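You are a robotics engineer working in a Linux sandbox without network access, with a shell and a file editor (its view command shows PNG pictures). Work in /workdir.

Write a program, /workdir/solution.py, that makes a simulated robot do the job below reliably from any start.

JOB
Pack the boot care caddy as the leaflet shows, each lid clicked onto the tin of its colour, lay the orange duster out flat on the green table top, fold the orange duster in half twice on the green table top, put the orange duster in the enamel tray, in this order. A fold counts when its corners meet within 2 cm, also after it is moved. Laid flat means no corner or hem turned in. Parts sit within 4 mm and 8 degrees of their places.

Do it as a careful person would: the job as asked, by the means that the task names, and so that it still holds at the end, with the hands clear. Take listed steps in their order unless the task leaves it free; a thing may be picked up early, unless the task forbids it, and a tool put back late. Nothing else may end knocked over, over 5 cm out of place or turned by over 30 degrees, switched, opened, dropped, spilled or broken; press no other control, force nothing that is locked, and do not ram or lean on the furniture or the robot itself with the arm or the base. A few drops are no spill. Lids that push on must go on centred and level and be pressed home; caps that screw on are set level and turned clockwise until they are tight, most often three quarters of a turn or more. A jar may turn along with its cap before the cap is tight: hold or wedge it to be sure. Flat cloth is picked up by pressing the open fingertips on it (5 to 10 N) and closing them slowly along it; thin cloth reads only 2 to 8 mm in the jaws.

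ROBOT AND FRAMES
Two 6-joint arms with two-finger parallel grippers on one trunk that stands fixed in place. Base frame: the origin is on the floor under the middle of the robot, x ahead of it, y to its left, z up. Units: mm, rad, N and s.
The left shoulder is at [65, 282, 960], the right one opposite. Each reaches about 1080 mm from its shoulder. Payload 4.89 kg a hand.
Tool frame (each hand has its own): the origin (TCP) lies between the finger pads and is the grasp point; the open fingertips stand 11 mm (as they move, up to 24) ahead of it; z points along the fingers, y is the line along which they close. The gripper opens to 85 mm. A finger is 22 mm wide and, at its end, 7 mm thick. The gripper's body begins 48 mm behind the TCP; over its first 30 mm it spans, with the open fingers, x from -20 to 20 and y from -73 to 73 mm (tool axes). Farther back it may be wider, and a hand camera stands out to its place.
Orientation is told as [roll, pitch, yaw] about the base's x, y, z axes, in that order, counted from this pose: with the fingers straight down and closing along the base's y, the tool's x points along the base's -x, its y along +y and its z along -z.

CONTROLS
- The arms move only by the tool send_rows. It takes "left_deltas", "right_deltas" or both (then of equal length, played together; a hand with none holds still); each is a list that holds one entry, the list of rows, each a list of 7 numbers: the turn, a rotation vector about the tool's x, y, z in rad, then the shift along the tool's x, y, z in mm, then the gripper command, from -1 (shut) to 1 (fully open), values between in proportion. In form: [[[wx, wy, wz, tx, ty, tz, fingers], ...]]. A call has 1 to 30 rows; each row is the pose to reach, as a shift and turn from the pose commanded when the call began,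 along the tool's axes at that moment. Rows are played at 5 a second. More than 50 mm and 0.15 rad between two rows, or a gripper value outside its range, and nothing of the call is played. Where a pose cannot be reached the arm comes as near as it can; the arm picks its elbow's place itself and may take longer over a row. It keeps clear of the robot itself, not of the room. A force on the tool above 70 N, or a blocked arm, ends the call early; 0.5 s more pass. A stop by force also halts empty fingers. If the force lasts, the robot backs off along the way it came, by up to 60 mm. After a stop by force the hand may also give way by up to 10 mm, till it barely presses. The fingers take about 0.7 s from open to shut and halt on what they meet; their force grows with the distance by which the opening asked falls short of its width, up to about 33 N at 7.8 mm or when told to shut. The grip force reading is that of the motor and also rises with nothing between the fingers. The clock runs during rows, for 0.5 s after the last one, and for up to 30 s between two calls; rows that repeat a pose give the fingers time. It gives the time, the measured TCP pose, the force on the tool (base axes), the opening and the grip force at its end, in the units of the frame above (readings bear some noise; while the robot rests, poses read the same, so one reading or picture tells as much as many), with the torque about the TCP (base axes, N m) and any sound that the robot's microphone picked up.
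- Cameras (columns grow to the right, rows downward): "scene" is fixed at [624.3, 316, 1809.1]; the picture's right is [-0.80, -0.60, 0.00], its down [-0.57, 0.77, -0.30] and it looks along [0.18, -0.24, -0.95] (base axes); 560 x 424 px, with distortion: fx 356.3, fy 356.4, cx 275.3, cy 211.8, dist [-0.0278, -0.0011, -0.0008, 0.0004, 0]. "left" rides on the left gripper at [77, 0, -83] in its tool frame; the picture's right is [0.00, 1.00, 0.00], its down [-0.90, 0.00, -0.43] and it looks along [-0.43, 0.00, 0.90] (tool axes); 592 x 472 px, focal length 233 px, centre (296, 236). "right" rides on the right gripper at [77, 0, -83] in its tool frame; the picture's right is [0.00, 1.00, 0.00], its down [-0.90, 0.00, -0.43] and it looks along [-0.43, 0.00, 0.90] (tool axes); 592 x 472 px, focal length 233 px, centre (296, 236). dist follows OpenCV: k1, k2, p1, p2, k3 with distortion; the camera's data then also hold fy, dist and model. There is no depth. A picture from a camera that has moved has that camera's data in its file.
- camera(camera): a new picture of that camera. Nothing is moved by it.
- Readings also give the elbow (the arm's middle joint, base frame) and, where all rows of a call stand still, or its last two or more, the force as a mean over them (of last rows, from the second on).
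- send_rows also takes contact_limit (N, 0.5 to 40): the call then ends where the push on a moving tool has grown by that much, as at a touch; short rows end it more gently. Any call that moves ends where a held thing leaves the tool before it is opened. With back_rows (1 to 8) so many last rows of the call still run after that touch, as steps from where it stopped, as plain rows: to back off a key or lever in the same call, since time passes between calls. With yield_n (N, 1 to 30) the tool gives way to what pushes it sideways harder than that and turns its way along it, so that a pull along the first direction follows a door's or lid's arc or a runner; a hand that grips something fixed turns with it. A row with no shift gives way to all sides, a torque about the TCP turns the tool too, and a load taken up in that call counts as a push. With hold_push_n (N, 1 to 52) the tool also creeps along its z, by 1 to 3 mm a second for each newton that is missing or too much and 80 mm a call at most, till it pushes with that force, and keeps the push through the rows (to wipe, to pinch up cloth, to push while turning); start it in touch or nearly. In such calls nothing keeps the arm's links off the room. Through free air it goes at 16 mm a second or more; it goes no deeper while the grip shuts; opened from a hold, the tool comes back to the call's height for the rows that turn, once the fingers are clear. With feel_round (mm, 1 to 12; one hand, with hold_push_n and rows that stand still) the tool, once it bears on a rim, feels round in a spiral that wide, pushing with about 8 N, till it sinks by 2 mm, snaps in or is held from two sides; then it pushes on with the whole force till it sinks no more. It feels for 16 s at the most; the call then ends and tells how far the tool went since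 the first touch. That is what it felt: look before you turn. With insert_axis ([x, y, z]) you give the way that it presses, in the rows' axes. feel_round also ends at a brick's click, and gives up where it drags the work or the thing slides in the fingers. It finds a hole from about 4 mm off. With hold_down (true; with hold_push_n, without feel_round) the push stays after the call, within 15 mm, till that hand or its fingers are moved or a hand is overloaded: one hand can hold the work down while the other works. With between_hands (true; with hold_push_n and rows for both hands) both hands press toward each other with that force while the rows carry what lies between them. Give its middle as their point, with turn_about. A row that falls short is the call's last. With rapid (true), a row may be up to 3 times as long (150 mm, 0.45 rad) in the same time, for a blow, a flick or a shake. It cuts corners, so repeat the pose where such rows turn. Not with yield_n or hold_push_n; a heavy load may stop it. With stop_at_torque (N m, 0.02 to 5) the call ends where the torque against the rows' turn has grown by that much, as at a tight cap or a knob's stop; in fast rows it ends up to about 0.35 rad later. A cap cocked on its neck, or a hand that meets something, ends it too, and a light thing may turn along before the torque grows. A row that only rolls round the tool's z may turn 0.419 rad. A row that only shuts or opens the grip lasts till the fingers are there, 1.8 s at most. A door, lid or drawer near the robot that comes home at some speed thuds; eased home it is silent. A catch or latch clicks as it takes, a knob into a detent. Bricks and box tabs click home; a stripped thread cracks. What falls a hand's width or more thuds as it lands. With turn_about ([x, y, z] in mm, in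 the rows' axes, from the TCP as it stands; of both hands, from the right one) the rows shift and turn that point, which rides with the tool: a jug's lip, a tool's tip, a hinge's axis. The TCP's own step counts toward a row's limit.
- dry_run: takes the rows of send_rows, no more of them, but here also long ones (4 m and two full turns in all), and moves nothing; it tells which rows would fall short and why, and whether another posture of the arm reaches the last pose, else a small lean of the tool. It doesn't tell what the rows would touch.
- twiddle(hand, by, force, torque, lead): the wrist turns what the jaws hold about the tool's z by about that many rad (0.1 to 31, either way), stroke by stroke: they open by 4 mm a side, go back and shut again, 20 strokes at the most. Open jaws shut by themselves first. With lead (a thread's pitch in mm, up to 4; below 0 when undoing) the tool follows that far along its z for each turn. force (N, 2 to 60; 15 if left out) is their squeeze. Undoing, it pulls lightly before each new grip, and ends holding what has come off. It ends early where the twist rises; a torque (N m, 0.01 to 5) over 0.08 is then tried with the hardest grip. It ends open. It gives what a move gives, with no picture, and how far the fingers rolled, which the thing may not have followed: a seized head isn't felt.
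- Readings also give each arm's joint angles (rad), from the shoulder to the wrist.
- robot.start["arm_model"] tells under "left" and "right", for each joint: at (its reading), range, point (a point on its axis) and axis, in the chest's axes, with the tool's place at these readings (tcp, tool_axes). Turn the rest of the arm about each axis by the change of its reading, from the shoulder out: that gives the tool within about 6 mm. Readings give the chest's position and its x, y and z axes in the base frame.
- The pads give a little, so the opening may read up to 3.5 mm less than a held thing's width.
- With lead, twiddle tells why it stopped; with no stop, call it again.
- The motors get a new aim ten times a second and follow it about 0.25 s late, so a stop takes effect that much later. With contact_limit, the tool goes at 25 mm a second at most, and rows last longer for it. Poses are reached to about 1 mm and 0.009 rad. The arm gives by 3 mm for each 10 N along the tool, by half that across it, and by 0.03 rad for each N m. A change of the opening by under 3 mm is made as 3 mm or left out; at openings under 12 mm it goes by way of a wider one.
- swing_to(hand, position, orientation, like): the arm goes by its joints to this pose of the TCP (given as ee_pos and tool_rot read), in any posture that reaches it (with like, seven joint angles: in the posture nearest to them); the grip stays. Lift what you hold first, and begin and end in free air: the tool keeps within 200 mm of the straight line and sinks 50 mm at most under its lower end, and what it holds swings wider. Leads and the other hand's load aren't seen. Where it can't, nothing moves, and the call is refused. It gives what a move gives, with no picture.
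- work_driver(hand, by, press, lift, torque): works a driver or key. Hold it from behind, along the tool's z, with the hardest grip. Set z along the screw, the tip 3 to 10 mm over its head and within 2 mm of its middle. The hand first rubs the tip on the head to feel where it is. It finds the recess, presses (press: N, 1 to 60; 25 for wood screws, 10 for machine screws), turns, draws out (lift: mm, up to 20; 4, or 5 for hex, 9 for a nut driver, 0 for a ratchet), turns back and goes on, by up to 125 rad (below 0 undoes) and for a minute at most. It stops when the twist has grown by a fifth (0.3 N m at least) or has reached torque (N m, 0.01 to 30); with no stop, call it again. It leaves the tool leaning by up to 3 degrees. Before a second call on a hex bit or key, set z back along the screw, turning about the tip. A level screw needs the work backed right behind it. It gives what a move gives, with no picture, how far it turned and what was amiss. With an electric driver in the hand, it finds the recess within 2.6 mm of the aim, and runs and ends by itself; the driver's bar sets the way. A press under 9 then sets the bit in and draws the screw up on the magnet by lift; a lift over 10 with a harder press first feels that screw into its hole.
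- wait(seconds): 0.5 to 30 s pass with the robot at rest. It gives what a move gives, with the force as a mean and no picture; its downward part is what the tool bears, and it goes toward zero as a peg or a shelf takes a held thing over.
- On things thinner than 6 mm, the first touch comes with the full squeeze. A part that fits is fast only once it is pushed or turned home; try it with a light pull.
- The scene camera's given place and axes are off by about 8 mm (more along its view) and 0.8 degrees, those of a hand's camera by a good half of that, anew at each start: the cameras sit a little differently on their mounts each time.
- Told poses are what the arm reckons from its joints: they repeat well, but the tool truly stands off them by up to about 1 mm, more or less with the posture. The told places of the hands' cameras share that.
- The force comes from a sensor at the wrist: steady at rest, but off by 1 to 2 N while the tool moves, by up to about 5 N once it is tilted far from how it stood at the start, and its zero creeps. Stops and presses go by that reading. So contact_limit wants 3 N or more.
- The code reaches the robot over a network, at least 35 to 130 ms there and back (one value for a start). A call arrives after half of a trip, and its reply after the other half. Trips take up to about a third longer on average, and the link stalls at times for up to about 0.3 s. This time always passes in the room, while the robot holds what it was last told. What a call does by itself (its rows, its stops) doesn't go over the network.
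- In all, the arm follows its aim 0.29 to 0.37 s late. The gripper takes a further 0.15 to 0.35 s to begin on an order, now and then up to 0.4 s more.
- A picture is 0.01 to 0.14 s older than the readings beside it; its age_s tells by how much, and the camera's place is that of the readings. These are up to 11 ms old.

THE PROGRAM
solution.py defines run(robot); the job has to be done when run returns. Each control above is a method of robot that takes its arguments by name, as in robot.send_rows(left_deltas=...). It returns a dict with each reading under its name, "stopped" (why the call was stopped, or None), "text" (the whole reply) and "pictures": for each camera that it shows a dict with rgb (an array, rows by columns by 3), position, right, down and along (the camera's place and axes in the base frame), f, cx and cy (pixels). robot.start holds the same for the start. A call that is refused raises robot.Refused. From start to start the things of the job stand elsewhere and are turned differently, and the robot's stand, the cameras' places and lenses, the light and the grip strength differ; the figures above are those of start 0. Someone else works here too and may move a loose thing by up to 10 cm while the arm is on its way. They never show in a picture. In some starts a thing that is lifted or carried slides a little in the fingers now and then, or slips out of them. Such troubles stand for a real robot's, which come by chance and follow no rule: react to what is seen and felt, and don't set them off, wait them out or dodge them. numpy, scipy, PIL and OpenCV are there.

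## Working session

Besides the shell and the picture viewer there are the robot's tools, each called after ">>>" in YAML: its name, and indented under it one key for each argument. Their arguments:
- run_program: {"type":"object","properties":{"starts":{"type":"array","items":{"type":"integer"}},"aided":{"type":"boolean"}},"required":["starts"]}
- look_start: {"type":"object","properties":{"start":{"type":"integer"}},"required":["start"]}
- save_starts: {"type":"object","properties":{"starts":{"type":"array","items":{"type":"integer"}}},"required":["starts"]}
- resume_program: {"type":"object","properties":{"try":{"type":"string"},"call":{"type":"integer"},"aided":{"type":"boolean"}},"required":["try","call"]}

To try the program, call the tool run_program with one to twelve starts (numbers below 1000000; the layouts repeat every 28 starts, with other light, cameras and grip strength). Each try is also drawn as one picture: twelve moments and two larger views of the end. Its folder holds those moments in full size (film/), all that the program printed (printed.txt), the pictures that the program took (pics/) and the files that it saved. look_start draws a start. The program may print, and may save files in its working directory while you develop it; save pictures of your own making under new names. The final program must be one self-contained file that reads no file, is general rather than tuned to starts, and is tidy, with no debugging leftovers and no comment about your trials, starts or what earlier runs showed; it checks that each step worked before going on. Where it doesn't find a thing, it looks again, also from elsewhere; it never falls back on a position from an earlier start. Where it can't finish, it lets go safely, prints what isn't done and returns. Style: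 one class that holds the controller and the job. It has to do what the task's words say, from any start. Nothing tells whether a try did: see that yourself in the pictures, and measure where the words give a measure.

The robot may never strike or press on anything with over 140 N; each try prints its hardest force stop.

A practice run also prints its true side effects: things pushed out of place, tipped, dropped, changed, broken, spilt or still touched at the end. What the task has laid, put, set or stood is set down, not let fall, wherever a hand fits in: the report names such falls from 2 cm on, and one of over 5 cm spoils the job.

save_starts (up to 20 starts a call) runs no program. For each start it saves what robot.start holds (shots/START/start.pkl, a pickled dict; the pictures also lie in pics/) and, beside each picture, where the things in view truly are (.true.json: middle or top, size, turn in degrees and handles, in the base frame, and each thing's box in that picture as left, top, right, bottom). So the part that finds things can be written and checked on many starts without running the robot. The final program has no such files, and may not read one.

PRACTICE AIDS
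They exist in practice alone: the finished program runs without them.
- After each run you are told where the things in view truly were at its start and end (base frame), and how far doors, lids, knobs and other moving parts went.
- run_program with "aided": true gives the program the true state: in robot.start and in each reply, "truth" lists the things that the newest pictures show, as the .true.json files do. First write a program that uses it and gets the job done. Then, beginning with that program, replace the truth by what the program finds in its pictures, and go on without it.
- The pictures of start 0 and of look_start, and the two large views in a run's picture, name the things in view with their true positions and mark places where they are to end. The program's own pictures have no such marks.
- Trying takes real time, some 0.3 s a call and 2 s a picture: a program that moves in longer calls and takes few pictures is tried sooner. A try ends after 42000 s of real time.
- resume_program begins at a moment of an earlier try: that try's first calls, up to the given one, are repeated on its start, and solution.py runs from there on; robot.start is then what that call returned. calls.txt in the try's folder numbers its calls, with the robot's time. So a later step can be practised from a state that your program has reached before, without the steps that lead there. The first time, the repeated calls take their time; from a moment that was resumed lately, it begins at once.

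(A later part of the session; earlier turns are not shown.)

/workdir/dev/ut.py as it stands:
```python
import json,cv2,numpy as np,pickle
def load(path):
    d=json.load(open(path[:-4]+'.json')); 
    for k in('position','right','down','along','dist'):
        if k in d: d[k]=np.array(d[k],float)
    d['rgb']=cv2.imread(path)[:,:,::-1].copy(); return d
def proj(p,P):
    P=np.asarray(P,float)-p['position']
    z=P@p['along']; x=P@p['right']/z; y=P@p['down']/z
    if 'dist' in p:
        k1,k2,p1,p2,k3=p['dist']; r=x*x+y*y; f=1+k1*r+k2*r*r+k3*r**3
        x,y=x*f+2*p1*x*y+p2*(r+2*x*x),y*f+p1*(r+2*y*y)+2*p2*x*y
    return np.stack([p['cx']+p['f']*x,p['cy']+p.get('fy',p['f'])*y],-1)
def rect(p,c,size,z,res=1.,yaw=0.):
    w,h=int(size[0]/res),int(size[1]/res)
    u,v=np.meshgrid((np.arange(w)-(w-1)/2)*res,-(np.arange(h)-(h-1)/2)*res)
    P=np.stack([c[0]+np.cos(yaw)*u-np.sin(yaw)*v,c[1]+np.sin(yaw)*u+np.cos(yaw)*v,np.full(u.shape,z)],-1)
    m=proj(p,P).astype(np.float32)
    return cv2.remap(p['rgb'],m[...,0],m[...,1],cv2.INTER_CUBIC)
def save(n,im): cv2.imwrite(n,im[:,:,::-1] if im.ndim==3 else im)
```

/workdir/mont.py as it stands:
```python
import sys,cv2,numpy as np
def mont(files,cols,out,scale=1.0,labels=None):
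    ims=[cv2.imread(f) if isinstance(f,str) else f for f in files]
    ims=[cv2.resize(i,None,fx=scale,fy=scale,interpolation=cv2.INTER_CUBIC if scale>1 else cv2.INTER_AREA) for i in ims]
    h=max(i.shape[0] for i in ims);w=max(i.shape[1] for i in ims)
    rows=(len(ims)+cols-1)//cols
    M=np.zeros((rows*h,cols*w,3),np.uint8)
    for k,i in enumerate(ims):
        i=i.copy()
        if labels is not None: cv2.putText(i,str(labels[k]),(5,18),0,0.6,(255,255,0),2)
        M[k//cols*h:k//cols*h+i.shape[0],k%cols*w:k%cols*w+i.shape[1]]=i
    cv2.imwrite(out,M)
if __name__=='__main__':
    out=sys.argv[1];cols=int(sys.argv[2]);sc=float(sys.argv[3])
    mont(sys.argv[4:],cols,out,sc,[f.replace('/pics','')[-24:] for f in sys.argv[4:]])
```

```bash
cd /workdir; cat src/c_vision.py; cat src/z_debug.py; cat dev/x33.tmpl
```

```text
    # ---------------------------------------------------------------- pictures

    def prepare(self, camera, picture):
        """Turns a picture into a view, with its colours measured against the green of the table."""
        rgb = cv2.GaussianBlur(np.asarray(picture["rgb"], np.float32), (0, 0), 0.7) + 8
        sample = rgb[::3, ::3].reshape(-1, 3)
        red, blue = (np.log(sample[:, k] / sample[:, 1]) for k in (0, 2))
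        green = (red + blue < -0.2) & (red < -0.06) & (blue < 0.03) & (sample[:, 1] > 50)
        if green.sum() > 300:
            self.table_colour[camera] = np.median(sample[green], 0)
        image = (rgb / self.table_colour.get(camera, (120, 150, 125))).astype(np.float32)
        log = np.log(image)
        view = SimpleNamespace(
            camera=camera, image=image, lens=picture,
            tone=np.dstack([log[..., 0] - log[..., 1], log[..., 2] - log[..., 1], log[..., 1]]),
            slopes=[cv2.Sobel(image, cv2.CV_32F, 1 - k, k, scale=1 / 8) for k in (0, 1)],
            hands={hand: (*self.pose(hand), self.width(hand)) for hand in SIDE})
        self.aim(view)
        return view

    def camera_pose(self, view, mount):
        axes = np.array([view.lens[key] for key in ("right", "down", "along")], float).T
        return np.array(view.lens["position"], float) + axes @ mount[:3], axes @ turn(mount[3:])

    def aim(self, view):
        """Places a view's camera by what is known of its mount, and masks its own gripper."""
        view.eye, view.axes = self.camera_pose(view, self.mount.get(view.camera, np.zeros(6)))
        hidden = np.zeros(view.image.shape[:2], np.uint8)
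        if view.camera in SIDE:
            position, axes, width = view.hands[view.camera]
            for hull in hand_hulls(width):
                pixels = self.project(view, position + hull @ axes.T)
                cv2.fillConvexPoly(hidden, cv2.convexHull(pixels.round().astype(np.int32)), 1)
            margin = 9 if view.camera in self.calibrated else 25
            hidden = cv2.dilate(hidden, cv2.getStructuringElement(cv2.MORPH_ELLIPSE, (margin, margin)))
        hidden[:2] = hidden[-2:] = hidden[:, :2] = hidden[:, -2:] = 1
        view.free = 1 - hidden.astype(np.float32)

    def project(self, view, points, camera=None):
        eye, axes = camera or (view.eye, view.axes)
        local = (points - eye) @ axes
        depth = np.maximum(local[..., 2], 5)
        x, y = np.clip(local[..., 0] / depth, -9, 9), np.clip(local[..., 1] / depth, -9, 9)
        lens = view.lens
        if "dist" in lens:
            k1, k2, p1, p2, k3 = lens["dist"]
            r = np.minimum(x * x + y * y, 2)
            gain = 1 + r * (k1 + r * (k2 + r * k3))
            x, y = (x * gain + 2 * p1 * x * y + p2 * (r + 2 * x * x),
                    y * gain + 2 * p2 * x * y + p1 * (r + 2 * y * y))
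        return np.stack([lens["cx"] + lens["f"] * x, lens["cy"] + lens.get("fy", lens["f"]) * y], -1) - 0.5

    @staticmethod
    def sample(image, pixels):
        grid = pixels.reshape(-1, pixels.shape[-2], 2).astype(np.float32)
        values = cv2.remap(image, grid, None, cv2.INTER_LINEAR)
        return values.reshape(pixels.shape[:-1] + image.shape[2:])

    @staticmethod
    def grid(centre, reach, step):
        """Level places around a centre, indexed by x and then y."""
        offsets = np.arange(-int(reach / step), int(reach / step) + 1) * step
        return np.stack(np.meshgrid(centre[0] + offsets, centre[1] + offsets, indexing="ij"), -1)

    def plan_view(self, view, places, z, image=None):
        """What a view shows at these places on the level z, and where it shows anything."""
        pixels = self.project(view, np.dstack([places, np.full(places.shape[:2], z)]))
        return self.sample(view.tone if image is None else image, pixels), self.sample(view.free, pixels) > 0.99

    @staticmethod
    def likeness(tone, colour):
        """From 0 to 1, how well tones fit a named colour."""
        red, blue, light = tone[..., 0], tone[..., 1], tone[..., 2]
        tests = {
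            "table": lambda: ramp(red, 0.11, 0.05) * ramp(red, -0.25, -0.15) * ramp(abs(blue), 0.16, 0.09),
            "green": lambda: ramp(red, 0.07, 0.0),
            "emerald": lambda: ramp(red, -0.04, -0.16),
            "red": lambda: ramp(red, 0.22, 0.3) * ramp(blue, -0.06, 0.03),
            "black": lambda: (ramp(red, 0.04, 0.09) * ramp(blue, 0.03, 0.08) * ramp(red - blue, 0.2, 0.1)
                              * ramp(light, 0.15, 0.0)),
            "yellow": lambda: ramp(red, 0.08, 0.14) * ramp(red, 0.5, 0.4) * ramp(light, -0.15, 0.0)
                              * ramp(red - blue + 0.5 * light, 0.2, 0.28) * ramp(red - blue, 0.06, 0.12),
            "pale": lambda: ramp(red, 0.04, 0.09) * ramp(red, 0.42, 0.32) * ramp(light, 0.02, 0.12),
            "orange": lambda: ramp(red, 0.25, 0.38) * ramp(blue, 0.08, -0.02),
            "cloth": lambda: (ramp(red - blue + 0.3 * np.minimum(light, 0), 0.3, 0.44) * ramp(red, 0.1, 0.2)
                              * ramp(blue, 0.03, -0.07)),
            "sheen": lambda: ramp(red, 0.17, 0.23) * ramp(blue, 0.02, -0.02) * ramp(light, -0.04, 0.02),
            "brown": lambda: ramp(red, 0.3, 0.45) * ramp(light, 0.1, -0.1),
            "white": lambda: ramp(red, 0.05, 0.1) * ramp(blue, -0.02, 0.05) * ramp(light, -0.05, 0.1)}
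        return tests[colour]()

    # ---------------------------------------------------------------- fitting shapes to edges

    def in_sight(self, view, points, others):
        """Which points lie in the picture, with neither the gripper nor one of the others before them."""
        shown = self.sample(view.free, self.project(view, points)) > 0.99
        rays = points + unit(view.eye - points) * np.arange(4, 100, 4)[:, None, None]
        for name, (position, axes) in others.items():
            shown &= distance_to(shape_of(name), (rays - position) @ axes).min(0) > 1.5
        return shown

    def contrast(self, view, pixels, normals, signs):
        """Strength of the picture's edge across the normals."""
        slope = sum(self.sample(view.slopes[k], pixels) * normals[:, k, None] for k in (0, 1))
        return np.where(signs == 0, np.linalg.norm(slope, axis=-1), 1.7 * signs * slope[..., 2])

    def fit(self, view, name, pose, freedoms, others=None, slight=()):
        """Fits a thing's pose to a view. A freedom is a shift and turn, searched that far either way;
        the slight ones are only refined."""
        position, axes = pose
        searched, freedoms = len(freedoms), np.array([*freedoms, *slight], float)
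        for reach in (None, None, 3.0, 2.0, 2.0):
            local, tangents, signs = outline(name, (view.eye - position) @ axes)
            shown = self.in_sight(view, position + local @ axes.T, others or {})
            if shown.sum() < (35 if name == CADDY else 14):
                return None
            local, tangents, signs = local[shown], tangents[shown], signs[shown]
            arms = local @ axes.T
            pixels = self.project(view, position + arms)
            along = unit(self.project(view, position + arms + tangents @ axes.T) - pixels)
            normals = np.stack([-along[:, 1], along[:, 0]], 1)
            motions = np.array([freedom[:3] + np.cross(freedom[3:], arms) for freedom in freedoms])
            if reach is None:
                trials = np.array(list(itertools.product(np.linspace(-1, 1, 9), repeat=searched)))
                moved = self.project(view, position + arms + np.tensordot(trials, motions[:searched], 1))
                merit = np.sqrt(ramp(self.contrast(view, moved, normals, signs), 0.02, 0.3)).mean(1)
                change = trials[np.argmax(merit - 0.004 * (trials ** 2).sum(1))] @ freedoms[:searched]
                freedoms = freedoms / 2.5
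            else:
                steps = np.arange(-reach - 0.5, reach + 0.75, 0.5)
                profile = self.contrast(view, pixels + steps[:, None, None] * normals, normals, signs)
                peak = (profile[1:-1] >= profile[:-2]) & (profile[1:-1] > profile[2:])
                best = 1 + np.argmax(peak * profile[1:-1] * np.exp(-(steps[1:-1, None] / reach) ** 2), 0)
                before, top, after = (profile[best + k, np.arange(len(best))] for k in (-1, 0, 1))
                offsets = steps[best] + np.clip(0.25 * (after - before) / (2 * top - before - after + 1e-9), -1, 1)
                trust = ramp(top, 0.025, 0.12) * peak.any(0)
                rates = np.sum((self.project(view, position + arms + motions) - pixels) * normals, -1).T
                amounts = np.zeros(len(freedoms))
                for _ in range(6):
                    weights = trust / (1 + ((offsets - rates @ amounts) / 0.6) ** 2)
                    amounts = np.linalg.solve(rates.T * weights @ rates + 0.02 * np.eye(len(amounts)),
                                              rates.T * weights @ offsets)
                change = amounts @ freedoms
            position, axes = position + change[:3], turn(change[3:]) @ axes
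        errors = abs(offsets - rates @ amounts)
        agree = ramp(top, 0.025, 0.06) * peak.any(0) * ramp(errors, 1.6, 0.8)
        return SimpleNamespace(pose=(position, axes), support=agree.mean(), shown=shown.mean(), view=view,
                               local=local, normals=normals, pixels=pixels + offsets[:, None] * normals,
                               trust=trust, error=np.mean(np.minimum(errors, 2) * trust + 1 - trust))

    @staticmethod
    def level_freedoms(shape, reach):
        half_x, half_y, _ = SIZE[shape]
        freedoms = [(reach, 0, 0, 0, 0, 0), (0, reach, 0, 0, 0, 0)]
        return freedoms + [(0, 0, 0, 0, 0, reach / half_x)] * (half_x != half_y)

    def colour_match(self, view, name, pose, others):
        """How well the colours where a thing is thought to be are its own."""
        colour, shape = name.split()
        eye = (view.eye - pose[0]) @ pose[1]
        if shape == "caddy":
            patches = [("orange", stretch((-120, -12, 26), (120, -12, 26), 20)[0])]
        elif shape == "lid":
            patches = [(colour, np.concatenate([circle(radius, 12, 12)[0] for radius in (6, 12, 25)]))]
        elif shape == "tin":
            patches = [(colour.replace("green", "pale"), np.concatenate([circle(r, 34, 12)[0] for r in (7, 16)]))]
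        elif shape == "brush":
            patches = [(colour, np.concatenate([side[0] for side in rectangle(42, 7, 34, 7)]))]
        else:
            near = [spin(heading(eye) + angle)[:, 0] for angle in np.linspace(-0.8, 0.8, 7)]
            patches = [("black", circle(5, 75, 8)[0]), ("brown", 12.5 * np.array(near) + 54 * UP)]
        matches = []
        for colour, local in patches:
            points = pose[0] + local @ pose[1].T
            shown = self.in_sight(view, points, others)
            tones = self.sample(view.tone, self.project(view, points))
            matches.append(self.likeness(tones, colour)[shown].mean() if shown.any() else 0)
        return min(matches)

    # ---------------------------------------------------------------- finding things

    @staticmethod
    def peaks(score, floor, count, spacing):
        spots = np.argwhere((score == ndimage.maximum_filter(score, spacing)) & (score > floor))
        return sorted(map(tuple, spots), key=lambda spot: -score[spot])[:count]

    def guess_rings(self, view, shape, centre, reach):
        """Likely places of the white ring of a lid or the bright rim of a tin."""
        radius, step = {"lid": 19.0, "tin": 23.7}[shape], 1.5
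        places = self.grid(centre, reach, step)
        blue, shown = self.plan_view(view, places, TABLE + SIZE[shape][2], np.ascontiguousarray(view.image[..., 2]))
        blue[~shown] = np.nan
        ridges = []
        for out in circle(1, 0, 20)[0]:
            inner, ring, outer = (np.roll(blue, tuple(np.round(-out[:2] * (radius + k) / step).astype(int)), (0, 1))
                                  for k in (-4.5, 0, 4.5))
            ridges.append(np.nan_to_num(ramp(ring - np.maximum(inner, outer), 0, 0.15), nan=0.25))
        score = cv2.GaussianBlur(np.mean(ridges, 0), (0, 0), 0.6)
        return [(score[spot], at(places[spot], TABLE), 0.0) for spot in self.peaks(score, 0.4, 8, 21)]

    def guess_blocks(self, view, name, centre, reach):
        """Likely places and headings of a thing whose top is all of one colour."""
        colour, shape = name.split()
        half_x, half_y, height = SIZE[shape]
        step, border = (5, 25) if half_x > 50 else (3, 12)
        places = self.grid(centre, reach, step)
        tone, shown = self.plan_view(view, places, TABLE + height)
        inside = self.likeness(tone, {"wooden": "orange", "green": "pale"}.get(colour, colour))
        around = self.likeness(tone, "table") / 2 + (1 - inside) / 2
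        inside, around = (np.where(shown, layer, 0.35).astype(np.float32) for layer in (inside, around))
        offsets = self.grid((0, 0), np.hypot(half_x, half_y) + border, step)
        offsets = np.dstack([offsets, np.full(offsets.shape[:2], height / 2)])
        yaws, scores = np.arange(0, np.pi, np.pi / (1 if half_x == half_y else 24)), []
        for yaw in yaws:
            beyond = distance_to(shape, offsets @ spin(yaw))
            core, rim = beyond < 0, (beyond > 2) & (beyond < border)
            scores.append(cv2.filter2D(inside, -1, core / core.sum()) * cv2.filter2D(around, -1, rim / rim.sum()))
        score, best = np.max(scores, 0), np.argmax(scores, 0)
        return [(score[spot], at(places[spot], TABLE), yaws[best[spot]]) for spot in self.peaks(score, 0.28, 4, 11)]

    def guess_bottles(self, view, centre, reach):
        """Likely places of the bottle: a small black cap over a brown shoulder."""
        places = self.grid(centre, reach, 2)
        cap, shoulder, body = (self.plan_view(view, places, TABLE + z)[0] for z in (70, 52, 25))
        black, brown = self.likeness(cap, "black"), self.likeness(shoulder, "brown")
        score = ((cv2.blur(black, (7, 7)) - 0.7 * cv2.blur(black, (19, 19))) * np.sqrt(abs(cv2.blur(brown, (13, 13))))
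                 * (1 - cv2.blur(self.likeness(body, "table"), (9, 9))))
        return [(score[spot], at(places[spot], TABLE), 0.0) for spot in self.peaks(score, 0.04, 5, 11)]

    def detect(self, view, names, centre, reach):
        """Looks in a view for these things standing on the table; gives the fit of each one found."""
        found, rings = {}, {}
        for name in sorted(names, key=lambda name: ("caddy", "lid", "tin", "brush", "bottle").index(shape_of(name))):
            shape = shape_of(name)
            others = {other: pose for other, pose in self.things.items() if other not in names}
            others.update({other: fit.pose for other, fit in found.items()})
            if shape == "bottle":
                guesses = self.guess_bottles(view, centre, reach)
            elif shape in ("caddy", "brush") or name == "green tin":
                guesses = self.guess_blocks(view, name, centre, reach)
            else:
                guesses = rings[shape] = rings.get(shape) or self.guess_rings(view, shape, centre, reach)
            best = 0.55
            for (_, place, yaw), flip in itertools.product(guesses, (0, np.pi) if shape == "caddy" else (0,)):
                pose = (place, spin(yaw + flip))
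                if not self.on_table(place, -10):
                    continue
                if shape != "caddy" and (self.colour_match(view, name, pose, others) < 0.1 * (shape != "bottle") or any(
                        distance_to(shape_of(other), (place + 6 * UP - position) @ axes) < 5
                        for other, (position, axes) in others.items())):
                    continue
                freedoms = self.level_freedoms(shape, {"caddy": 16, "brush": 10, "bottle": 8}.get(shape, 4))
                fit = self.fit(view, name, pose, freedoms, others)
                if fit:
                    match = self.colour_match(view, name, fit.pose, others)
                    fit.merit = fit.support * min(1, match + 0.3) * min(1, fit.shown + 0.5)
                    if match > 0.35 and fit.merit > best:
                        best, found[name] = fit.merit, fit
        return found



import time, pickle, traceback
np.set_printoptions(precision=1, suppress=True, linewidth=200)
NAMES={'boot care caddy':'wooden caddy','black polish tin':'black tin','red polish tin':'red tin','green polish tin':'green tin','black tin lid':'black lid','red tin lid':'red lid','green tin lid':'green lid','black shoe brush':'black brush','yellow shoe brush':'yellow brush','leather oil bottle':'oil bottle'}
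TRUTH={}; LOG=[]; T0=time.time()
def dprint(*a,**k):
    with open('dbg.txt','a') as f: print(*a,file=f)
class Spy:
    def __init__(s,r):
        s.r=r; s.start=r.start; s.Refused=r.Refused; s.n=0; s.take(r.start)
    def take(s,o):
        t=o.get('truth') or []
        for x in (t if isinstance(t,list) else t['things']): TRUTH[NAMES.get(x['name'],x['name'])]=dict(x,call=s.n)
        s.t=o.get('time_s',getattr(s,'t',0))
    def __getattr__(s,k):
        def f(**kw):
            s.n+=1; o=getattr(s.r,k)(**kw); s.take(o)
            extra=[l for l in o['text'].split('\n') if l and 'joints allow' not in l and 'force on the tool changed' not in l and not l.startswith(('left_','right_','chest','time_s','truth')) ] if k!='camera' else []
            if extra: dprint(f'   [{s.n} t={s.t}]',' | '.join(extra)[:330],flush=True)
            return o
        return f
def _P(self,*a): dprint(f'{self.robot.n:3} t={self.robot.t:.0f} r={time.time()-T0:.0f}',*a,flush=True)
def _err(name,pose):
    t=TRUTH.get(name)
    if not t: return ''
    c=pose[0]+pose[1][:,2]*SIZE[shape_of(name)][2]/2
    y=np.degrees(wrap(2*(heading(pose[1][:,0])-np.radians(t['yaw'])))/2) if shape_of(name) in('caddy','brush') else 0
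    return f"err {c-t['centre']} yaw {y:.1f} tilt {np.degrees(np.arccos(min(pose[1][2,2],1))):.1f}/{t['tilt']} @{t['call']}"
def dbg(self,tag,name,*a):
    h=self.packer; _P(self,tag,name,*a,'F',self.force(h),'w',self.width(h))
def dbg_hand(self,name,view,firm,fit,exp):
    R=self.pose(self.packer)[1]
    _P(self,' inhand',name,*[f and f'e {f.error:.2f} s {f.support:.2f} d {(f.pose[0]-exp[0])@R} {np.degrees(Rotation.from_matrix(f.pose[1]@exp[1].T).as_rotvec()@R[:,1]):.1f} |' for f in(firm,fit)],'exp',_err(name,exp))
def dbg_sits(self,name,view,f,others):
    s=self.seat(name)
    _P(self,' SITS',name,f and f'e {f.error:.2f} s {f.support:.2f} shown {f.shown:.2f} col {self.colour_match(view,name,f.pose,others):.2f} d {f.pose[0]-s[0]}',_err(name,s))
def dbg_caddy(self,view,fit):
    _P(self,' caddy',fit and (f'sup {fit.support:.2f} shown {fit.shown:.2f}',_err(CADDY,fit.pose)))
def dbg_plan(self,name,p):
    _P(self,'TOOK',name,p and f'pitch {np.degrees(np.arcsin(p.hold[1][0,2])):.0f} hold {p.hold[0]} room {p.take.room:.1f} {p.put.room:.1f} roll {np.degrees(p.put.roll):.1f} w {self.width(self.packer)}',name in self.things and _err(name,self.things[name]))
def dbg_survey(self):
    _P(self,'mount',{h:m*[1,1,1,1e3,1e3,1e3] for h,m in self.mount.items()},self.table and (self.table.axes[:,1]*100,self.table.low,self.table.high))
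    for n in [CADDY,*SEATS]: dprint('    ',n,_err(n,self.things[n]) if n in self.things else 'MISSING')
for f in (dbg_sits,dbg,dbg_hand,dbg_caddy,dbg_plan,dbg_survey): setattr(Job,f.__name__,f)
Job.P=_P
_look=Job.look
def look(self,c):
    v=_look(self,c)
    for e in LOG: e['extra'].pop('ground',None)
    LOG.append(dict(call=self.robot.n,camera=c,hands=v.hands,mount=dict(self.mount),things=dict(self.things),packed=list(self.packed),table=self.table,truth={k:x for k,x in TRUTH.items()},colour=dict(self.table_colour),extra=dict(bench=self.bench,duster=self.duster,loose=self.loose,ground=self.ground,pinched=dict(self.pinched))))
    pickle.dump(LOG,open('log.pkl','wb')); return v
Job.look=look
import base64
def DT():
    d=TRUTH.get('orange duster',{}); return np.array(d.get('own_corners',np.zeros((4,3))),float)
def dbg2(self,tag):
    _P(self,tag,*[f'{h} tip {self.tip(h)} F {self.force(h)} w {self.width(h)} |' for h in SIDE if self.opening[h]<60])
def dbg_cloth(self,seen,droop=None):
    d=TRUTH.get('orange duster',{})
    _P(self,'CLOTH',seen and f'area {seen.area:.0f} centre {seen.centre} cut {seen.cut}','open',d.get('lies_open'),'top',d.get('top_z'),DT().astype(int).tolist(),'@',d.get('call'))
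    if seen is None: return
    c=np.round(seen.centre); c[0]-=40*(droop is not None); pl=self.grid(c,220,1)
    im=np.ascontiguousarray(self.plan_view(seen.view,pl,TABLE+2,np.asarray(seen.view.lens['rgb']))[0][::-1,::-1,::-1])
    px=lambda p:(int(220-(p[1]-c[1])),int(220-(p[0]-c[0])))
    for q in seen.rim[::4]: cv2.circle(im,px(q),0,(255,255,0),-1)
    for k,q in enumerate(DT()): cv2.circle(im,px(q),3,(255,0,0),1); cv2.putText(im,f'{k}:{q[2]-740:.0f}',px(q+(0,-5,0)),0,.4,(255,0,0),1)
    cv2.putText(im,f"{self.robot.n} c{c.astype(int)} A{seen.area/900:.0f} open {d.get('lies_open')} top {d.get('top_z',0)-740:.0f}",(3,432),0,.45,(0,0,0),1)
    self.last=(im,px,f'cloth_{self.robot.n:03}.png'); cv2.imwrite(self.last[2],im)
def dbg_raw(self,*hands):
    if not RAW: return
    for h in hands:
        v=self.look(h); im=np.ascontiguousarray(np.asarray(v.lens['rgb'])[:,:,::-1]).copy()
        for k,q in enumerate(DT()): cv2.circle(im,tuple(self.project(v,q).round().astype(int).tolist()),3,(255,0,0),1)
        im=cv2.resize(im[110:470,116:476],(440,440),interpolation=cv2.INTER_CUBIC)[::-1,::-1].copy()
        cv2.imwrite(f'near_{self.robot.n:03}.png',cv2.putText(im,h,(3,432),0,.6,(0,255,255),1))
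    self.dbg_cloth(None)
RAW=False; Job.dbg_raw=dbg_raw
def dbg_tray(self,f):
    t=TRUTH.get('enamel tray',{}); _P(self,'TRAY',f and f'{f.error:.2f} {f.support:.2f} {f.shown:.2f} {f.pose[0]} {np.degrees(heading(f.pose[1][:,0])):.0f}',t.get('centre'),t.get('yaw'))
BUDGET=1200
def dbg_round(self,done):
    c=DT(); D=np.linalg.norm(c[:,None]-c,axis=-1); d=TRUTH.get('orange duster',{})
    _P(self,'ROUND done',done,'open',d.get('lies_open'),'top',d.get('top_z',740)-740,'pairs',np.sort(D[np.triu_indices(4,1)]).round())
    if done<4 and self.robot.t>BUDGET+400*(done>0): raise SystemError('budget')
Job.dbg_round=dbg_round
def dbg_hang(self):
    if HANG: self.look('scene'); self.dbg2('hang'); self.dbg_cloth(None)
HANG=False
def dbg_peek(self,hands,tag):
    if not PEEK: return
    for h in hands:
        v=self.look(h); c=self.project(v,self.tip(h)).round().astype(int); half=130
        im=np.ascontiguousarray(np.asarray(v.lens['rgb'])[max(c[1]-half,0):c[1]+half,max(c[0]-half,0):c[0]+half,::-1])
        im=cv2.resize(im,(440,440),interpolation=cv2.INTER_CUBIC)[::-1,::-1].copy()
        cv2.imwrite(f'near_{self.robot.n:03}.png',cv2.putText(im,h+' '+tag,(3,432),0,.6,(0,255,255),1))
    self.dbg_cloth(None)
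PEEK=False; Job.dbg_peek=dbg_peek
Job.dbg_tray=dbg_tray; Job.dbg_hang=dbg_hang
def dbg_spots(self,spots,best):
    _P(self,'stance',best and {h:(round(np.degrees(wrap(w.yaw))),round(np.degrees(w.pitch))) for h,w in best[1].items()},best and round(best[0]))
    if not hasattr(self,"last"): return
    im,px,name=self.last
    for h,(p,u,*_) in spots.items():
        cv2.arrowedLine(im,px(p-23*u),px(p+23*u),(0,0,255) if h=='right' else (0,160,0),2)
    cv2.imwrite(name,im)
Job.dbg_spots=dbg_spots
Job.dbg2=dbg2; Job.dbg_cloth=dbg_cloth
def run(robot):
    try:
        j=Job(Spy(robot))
        if robot.start['time_s']>1:
            states=pickle.loads(base64.b64decode(STATE))
            e=states[min(states,key=lambda t:abs(t-robot.start['time_s']))] if len(states)>1 else list(states.values())[0]
            for k,v in e.items(): setattr(j,k,v)
            for h in SIDE: j.opening[h]=0. if j.width(h)<12 else j.width(h)
            experiment(j)
        elif 'fresh' in globals(): fresh(j)
        else: j.run()
    except Exception: print(traceback.format_exc()[-60:]); dprint(traceback.format_exc())
def true_pose(j,name,views):
    t=TRUTH[name]; c=np.array(t['centre']); tilt=np.radians(t['tilt']); shape=shape_of(name)
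    if tilt<0.05: A=spin(np.radians(t['yaw']))
    else:
        points,normals,looks=skin(name); maps=[{l:j.evidence(v,l) for l in set(looks)} for v in views]
        S=[]
        for a,b in itertools.product(np.radians(np.arange(0,360,8)),np.radians(np.arange(0,360,6)) if shape=='brush' else (0,)):
            A=turn(tilt*at(toward(a),0))@spin(b)
            if shape=='brush' and abs(wrap(heading(A[:,0])-np.radians(t['yaw'])))>0.06: continue
            s=0
            for v,ev in zip(views,maps):
                px=j.project(v,c+points@A.T); f=np.maximum(normals@(unit(v.eye-c)@A),0)
                s+=sum((j.sample(im,px[looks==l])*f[looks==l]).sum() for l,im in ev.items())
            S.append((s,A))
        A=max(S,key=lambda x:x[0])[1]
    return c-A[:,2]*SIZE[shape][2]/2,A
def drop(j,name,plan,rng,k):
    h='left'; seat=j.seat(name)[0]; j.things.pop(name)
    over=j.over_seat(name,plan,invert(plan.hold),TABLE+62-seat[2]); level=j.carry_height(name,seat)+plan.hold[0][2]
    here=j.pose(h); up=raised(here,level-here[0][2]); over=raised(over,level-over[0][2]); L=np.linalg.norm(over[0]-up[0])
    short=rng.uniform(0.3,0.7)*L if k==2 else min(rng.uniform(15,120),L)
    poses=j.path(h,up,over,3.0); poses=poses[:max(1,int(len(poses)*(1-short/L)))]
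    track=[(*p,0.) for p in j.route(h,[up,poses[-1]])]; w=2*SIZE[shape_of(name)][1]+12.
    if k: track[-1]=(*track[-1][:2],w); track[-2]=(*track[-2][:2],w)
    j.play({h:track+[(*track[-1][:2],w)]*3})
    return at(j.pose(h)[0],TABLE)
def fresh(j):
    rng=np.random.default_rng(int(abs(j.robot.start['left_ee_pos'][0])*10)); h='left'
    j.survey()
    for name in SEATS:
        for k in range(3 if shape_of(name) in ('brush','bottle') else 2):
            plan=j.take(name)
            if not plan: break
            place=drop(j,name,plan,rng,k)
            for n in range(4):
                views=j.look_round(place); t=TRUTH[name]
                j.P('STRAY',name,k,n,'near',place[:2],'tilt',t['tilt'],'z',t['centre'][2]-740-SIZE[shape_of(name)][2]/2,'in caddy',(t['centre']-j.things[CADDY][0])@j.things[CADDY][1])
                if t['tilt']<2 and t['foot_top_z'][0]<742:
                    j.things[name]=true_pose(j,name,views); break
                pose=true_pose(j,name,views); spot=j.free_spot(views,pose[0])
                place=at(spot,TABLE) if j.stand_up(name,pose,spot) else at(pose[0],TABLE)
            else: break
        if name not in j.things: continue
        plan=j.take(name); j.heard.clear()
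        if plan and j.put(name,plan):
            if shape_of(name)=='lid': j.click(name,plan)
            j.sits(name); j.packed.append(name); j.things[name]=j.seat(name)
```

```bash
cd /workdir; cat dev/stray.sh; dev/stray.sh 079 | cut -c1-150 | head -150
```

```text
#!/bin/bash
cd /workdir
python3 - "$@" <<'P'
import sys,re,glob
for d in sorted(glob.glob(f'runs/{sys.argv[1]}*/dbg.txt')):
    print('\n=====',d.split('/')[1],end='')
    for l in open(d):
        l=re.sub(' +',' ',l.strip())
        if m:=re.match(r'(\d+) .*STRAY (\w+ \w+) (\d) (\d) .* tilt (\d+) z (\S+) in caddy \[ ?(\S+) (\S+)',l):
            print((f'\n{m[1]} {m[2]}:' if m[4]=='0' else ' ->')+f' t{m[5]} z{float(m[6]):.0f} ({float(m[7]):.0f},{float(m[8]):.0f})',end='')
        elif m:=re.search(r'LOCATE (.*)',l): print(' L',m[1],end='')
        elif 'righting' in l and 'None' in l: print(' noplan',end='')
        elif m:=re.search(r'caught \w+ \w+ (\w+) \[.* (\S+) ?\] F.* w (\S+)',l): print(f' {m[1][0]}({m[2]},w{m[3]})',end='')
        elif m:=re.search(r'stood .*? (\S+) ?\] F',l): print(f' s{m[1]}',end='')
        elif 'left the tool' in l: print(' slip',end='')
        elif 'hardest' in l and 'hardest at 0' not in l and '70 N' in l: print(' FORCE',end='')
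print()
P

===== 079_start309
21 black tin: t90 z8 (2,-90) F(0.5,w57.7) -> t90 z8 (2,-90) F(0.9,w33.9) -> t90 z8 (6,-87) F(0.3,w33.9) -> t90 z8 (7,-88) F(0.1,w33.9)
71 red tin: t0 z26 (18,-12) T(0.3,w49.9) s0. -> t0 z0 (138,-213)
96 red tin: t180 z0 (-7,-168) noplan -> t180 z0 (-7,-168) noplan -> t180 z0 (-7,-168) noplan -> t180 z0 (-7,-168) noplan
126 green tin: t93 z20 (45,22) noplan -> t93 z20 (45,22) noplan -> t93 z20 (45,22) noplan -> t93 z20 (45,22) noplan
156 black lid: t0 z26 (-28,-20) T(0.3,w56.3) s-0.1 -> t0 z0 (136,-200)
182 black lid: t37 z36 (-3,-80) T(-0.2,w56.0) s-1.9 -> t0 z0 (138,-227)
228 red lid: t0 z26 (-7,-33) F(13.8,w0.0) -> t0 z26 (0,-40) F(16.,w75.1)
===== 079_start314
21 black tin: t0 z26 (-78,47) T(0.6,w49.6) s0.4 -> t0 z0 (-50,161)
46 black tin: t0 z0 (-64,140)
72 red tin: t90 z8 (-44,78) T(3.9,w46.8) s3.9 -> t180 z0 (-198,199) noplan -> t180 z0 (-198,199) noplan -> t180 z0 (-198,199) noplan
109 green tin: t90 z8 (62,102) noplan -> t90 z8 (62,102) noplan -> t90 z8 (62,102) noplan -> t90 z8 (62,102) noplan
139 black lid: t0 z0 (-68,126)
151 black lid: t0 z0 (-73,128)
181 red lid: t135 z17 (7,88) noplan -> t135 z17 (7,88) noplan -> t135 z17 (7,88) noplan -> t135 z17 (7,88) noplan
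211 green lid: t0 z26 (49,51) F(15.6,w75.3)
===== 079_start324
21 black tin: t180 z0 (-11,157) noplan -> t180 z0 (-11,157) noplan -> t180 z0 (-11,157) noplan -> t180 z0 (-11,157) noplan slip
51 red tin: t0 z0 (-340,219)
63 red tin: t180 z0 (-99,200) noplan -> t180 z0 (-99,200) noplan -> t180 z0 (-99,200) noplan -> t180 z0 (-99,200) noplan
93 green tin: t0 z0 (36,121)
105 green tin: t0 z0 (32,127)
141 black lid: t0 z0 (-89,324)
191 red lid: t0 z0 (38,351)
241 green lid: t0 z0 (-54,276)
339 black brush: t0 z0 (-205,227)
509 oil bottle: t0 z-0 (-268,91)
===== 079_start329
21 black tin: t0 z0 (-114,126)
33 black tin: t0 z0 (-118,121)
59 red tin: t0 z46 (-102,39) T(-0.3,w49.6) s-0.3 -> t0 z0 (-130,135)
84 red tin: t0 z0 (-134,134)
117 green tin: t0 z0 (20,87)
129 green tin: t0 z0 (20,85)
158 black lid: t54 z20 (-124,55) T(-0.,w57.2) s6.7 -> t0 z0 (-178,129)
183 black lid: t33 z14 (-123,63) T(-0.3,w56.8) s1.2 -> t0 z0 (-158,165)
226 red lid: t29 z37 (-36,46) noplan -> t29 z37 (-36,46) noplan -> t29 z37 (-36,46) noplan -> t29 z37 (-36,46) noplan
256 green lid: t0 z0 (-10,87)
268 green lid: t0 z0 (-1,97)
298 black brush: t150 z15 (-64,-38) noplan -> t150 z15 (-64,-38) noplan -> t150 z15 (-64,-38) noplan -> t150 z15 (-64,-38) noplan
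328 yellow brush: t0 z26 (32,-40) noplan -> t0 z26 (32,-40) noplan -> t0 z26 (32,-40) noplan -> t0 z26 (32,-40) noplan
358 oil bottle: t90 z2 (114,3) noplan -> t90 z2 (114,3) noplan -> t90 z2 (114,3) noplan -> t90 z2 (114,3) noplan
```

```bash
cd /workdir; cat dev/t55.py; cat dev/ed.py; cat dev/off.py; nproc
```

```text
import re
from off import *
from multiprocessing import Pool
def cases(pre):
    out=[]
    for d in sorted(x for a in pre for x in glob.glob(f'/workdir/runs/{a}*/dbg.txt')):
        last=None
        for l in open(d):
            if m:=re.match(r' *(\d+) .*STRAY (\w+ \w+) (\d) (\d) .* (tilt \d+ z \S+)',l):
                if (m[2],m[5])!=last and not (m[4]!='0' and m[5].startswith('tilt 0 ')): out.append((d.split('/')[-2],m[2],int(m[1])))
                last=(m[2],m[5])
    return out
def one(a):
    run,name,c=a; R=replay(run); cs=c if isinstance(c,tuple) else [k for k in R if k<=c][-3:]
    J=[restore(R[k]) for k in cs]; j=J[-1][0]; views=[v for _,v in J]; T=R[cs[-1]]['truth']; t=T[name]
    for n in SEATS:
        if n not in j.things: j.things[n]=tpose(T[n],n)
    j.things.pop(name,None); c=np.array(t['centre']); t0=time.time(); j.locate(name,views,c+(40,-30,0))
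    F=sorted(j.found,key=lambda f:-f[0]); F=F[:1]+[f for f in F if np.linalg.norm(f[1]-F[0][1])>25][:1]
    ims=[]
    for v in views:
        p=j.project(v,c); M=np.array([[2.2,0,110-2.2*p[0]],[0,2.2,110-2.2*p[1]]]); im=cv2.warpAffine(np.ascontiguousarray(np.asarray(v.lens['rgb'])[...,::-1]),M,(220,220),flags=cv2.INTER_CUBIC)
        if F:
            s,m,A=F[0]; P,N,_=skin(name,20); k=(abs(N@(unit(v.eye-m)@A))<.15)|(P[:,2]>P[:,2].max()-.1)&(N[:,2]<.95)
            for q in j.project(v,m+P[k]@A.T): cv2.circle(im,tuple((M@(*q,1)).round().astype(int).tolist()),1,(255,255,0),-1)
        ims.append(im)
    ok=bool(F) and np.linalg.norm(F[0][1]-c)<6 and abs(np.degrees(np.arccos(F[0][2][2,2]))-t['tilt'])<13
    tag=f'{run[-3:]}:{cs[-1]}'
    return ok,f"{'ok ' if ok else 'BAD'} {tag} {name} t{t['tilt']} "+' '.join(f'| {s:.2f} {(m-c).round().astype(int)} {np.degrees(np.arccos(a[2,2])):.0f}' for s,m,a in F)+f' {time.time()-t0:.0f}s',cv2.putText(np.hstack(ims),tag,(3,14),0,.5,(0,255,255),1)
if __name__=='__main__':
    cv2.setNumThreads(1)
    C=cases(sys.argv[1:])+[('068_start224','red tin',(43,51)),('068_start231','black brush',(122,132,134)),('068_start226','oil bottle',(141,143,147))]
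    O=Pool(2).map(one,C)
    for o in O: print(re.sub(' +',' ',o[1]))
    bad=[o[2] for o in O if not o[0]][:12]; bad+=[np.zeros((220,660,3),np.uint8)]*(len(bad)%2)
    if bad: cv2.imwrite('/workdir/v/a.png',np.vstack([np.hstack(bad[k:k+2]) for k in range(0,len(bad),2)]))
class Ed:
    def __init__(s,name): s.p=f'/workdir/src/{name}.py'; s.s=open(s.p).read()
    def swap(s,name,new):
        """replace method `name` (up to the next method / decorator / section)"""
        import re
        i=s.s.index('\n    def '+name+'(')+1
        m=re.compile(r'\n(    def |    @|    # -----)').search(s.s,i+10)
        k=m.start()+1 if m else len(s.s)
        s.s=s.s[:i]+(new.strip('\n')+'\n\n' if new.strip() else '')+s.s[k:]; return s
    def rep(s,a,b):
        assert a in s.s,a
        s.s=s.s.replace(a,b); return s
    def save(s): open(s.p,'w').write(s.s)
import sys,json,pickle,glob,time,numpy as np,cv2
sys.path.insert(0,'/workdir/dev'); sys.path.insert(0,'/workdir')
from ut import load
from mont import mont
np.set_printoptions(precision=2,suppress=True,linewidth=200)
src=''.join(open(f).read() for f in sorted(glob.glob('/workdir/src/[a-y]_*.py')))
exec(compile(src,'sol','exec'),globals())
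NAMES={'boot care caddy':'wooden caddy','black polish tin':'black tin','red polish tin':'red tin','green polish tin':'green tin','black tin lid':'black lid','red tin lid':'red lid','green tin lid':'green lid','black shoe brush':'black brush','yellow shoe brush':'yellow brush','leather oil bottle':'oil bottle'}
def truth(s):
    T={}
    for c in ['scene','left','right']:
        for t in json.load(open(f'/workdir/shots/{s}/pics/000_{c}.true.json'))['things']: T[NAMES.get(t['name'],t['name'])]=t
    return T
CAM=np.array([[0,1,0],[-0.9024,0,-0.4309],[-0.4309,0,0.9024]]).T
def blank():
    j=Job.__new__(Job); j.table_colour={}; j.mount={}; j.things={}; j.table=None; j.calibrated=set(); j.dbg_hand=lambda *a:None; j.dbg_caddy=lambda *a:None; j.packed=[]; j.packer='left'; j.state={'chest position':[0,0,960.]}; return j
def getview(j,path,width=85):
    p=load(path); cam=path[:-4].split('_')[-1]
    A=np.array([p['right'],p['down'],p['along']]).T; R=A@CAM.T; pos=p['position']-R@LENS
    j.pose=lambda h:(pos,R); j.width=lambda h:width
    return j.prepare(cam,p)
def draw(j,view,fits,scale=1,mask=True):
    im=np.ascontiguousarray(np.asarray(view.lens['rgb'])[:,:,::-1]); im=cv2.resize(im,None,fx=scale,fy=scale,interpolation=cv2.INTER_CUBIC)
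    if mask:
        cs,_=cv2.findContours(cv2.resize((view.free<.5).astype(np.uint8),None,fx=scale,fy=scale),cv2.RETR_LIST,cv2.CHAIN_APPROX_SIMPLE); cv2.drawContours(im,cs,-1,(255,0,255),1)
    for n,f in fits.items():
        if f is None: continue
        px=(j.project(view,f.pose[0]+f.local@f.pose[1].T)+.5)*scale-.5
        for q in px: cv2.circle(im,tuple(np.round(q*16).astype(int)),8,(255,255,0),-1,cv2.LINE_AA,4)
        cv2.putText(im,f'{n} {f.support:.2f}',tuple((px.mean(0)+[-30,-15*scale]).astype(int)),0,.4,(0,0,255),1)
    return im
def replay(run):
    L=pickle.load(open(f'/workdir/runs/{run}/log.pkl','rb'))
    fs=[f for f in sorted(glob.glob(f'/workdir/runs/{run}/pics/*.png'),key=lambda f:int(f.split('/')[-1].split('_')[0])) if not f.split('/')[-1].startswith('000_')]
    assert len(fs)>=len(L),(len(fs),len(L))
    for e,f in zip(L,fs): e['file']=f
    return {e['call']:e for e in L}
def restore(e,mount=None):
    j=blank(); j.mount=dict(mount or e['mount']); j.things=dict(e['things']); j.calibrated=set(j.mount); j.packed=list(e['packed']); j.table=e['table']; j.table_colour=dict(e['colour'])
    j.pose=lambda h:e['hands'][h][:2]; j.width=lambda h:e['hands'][h][2]
    return j,j.prepare(e['camera'],load(e['file']))
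def tpose(t,n):
    return np.array(t['centre'])-UP*SIZE[shape_of(n)][2]/2,spin(np.radians(t['yaw']))
2
```

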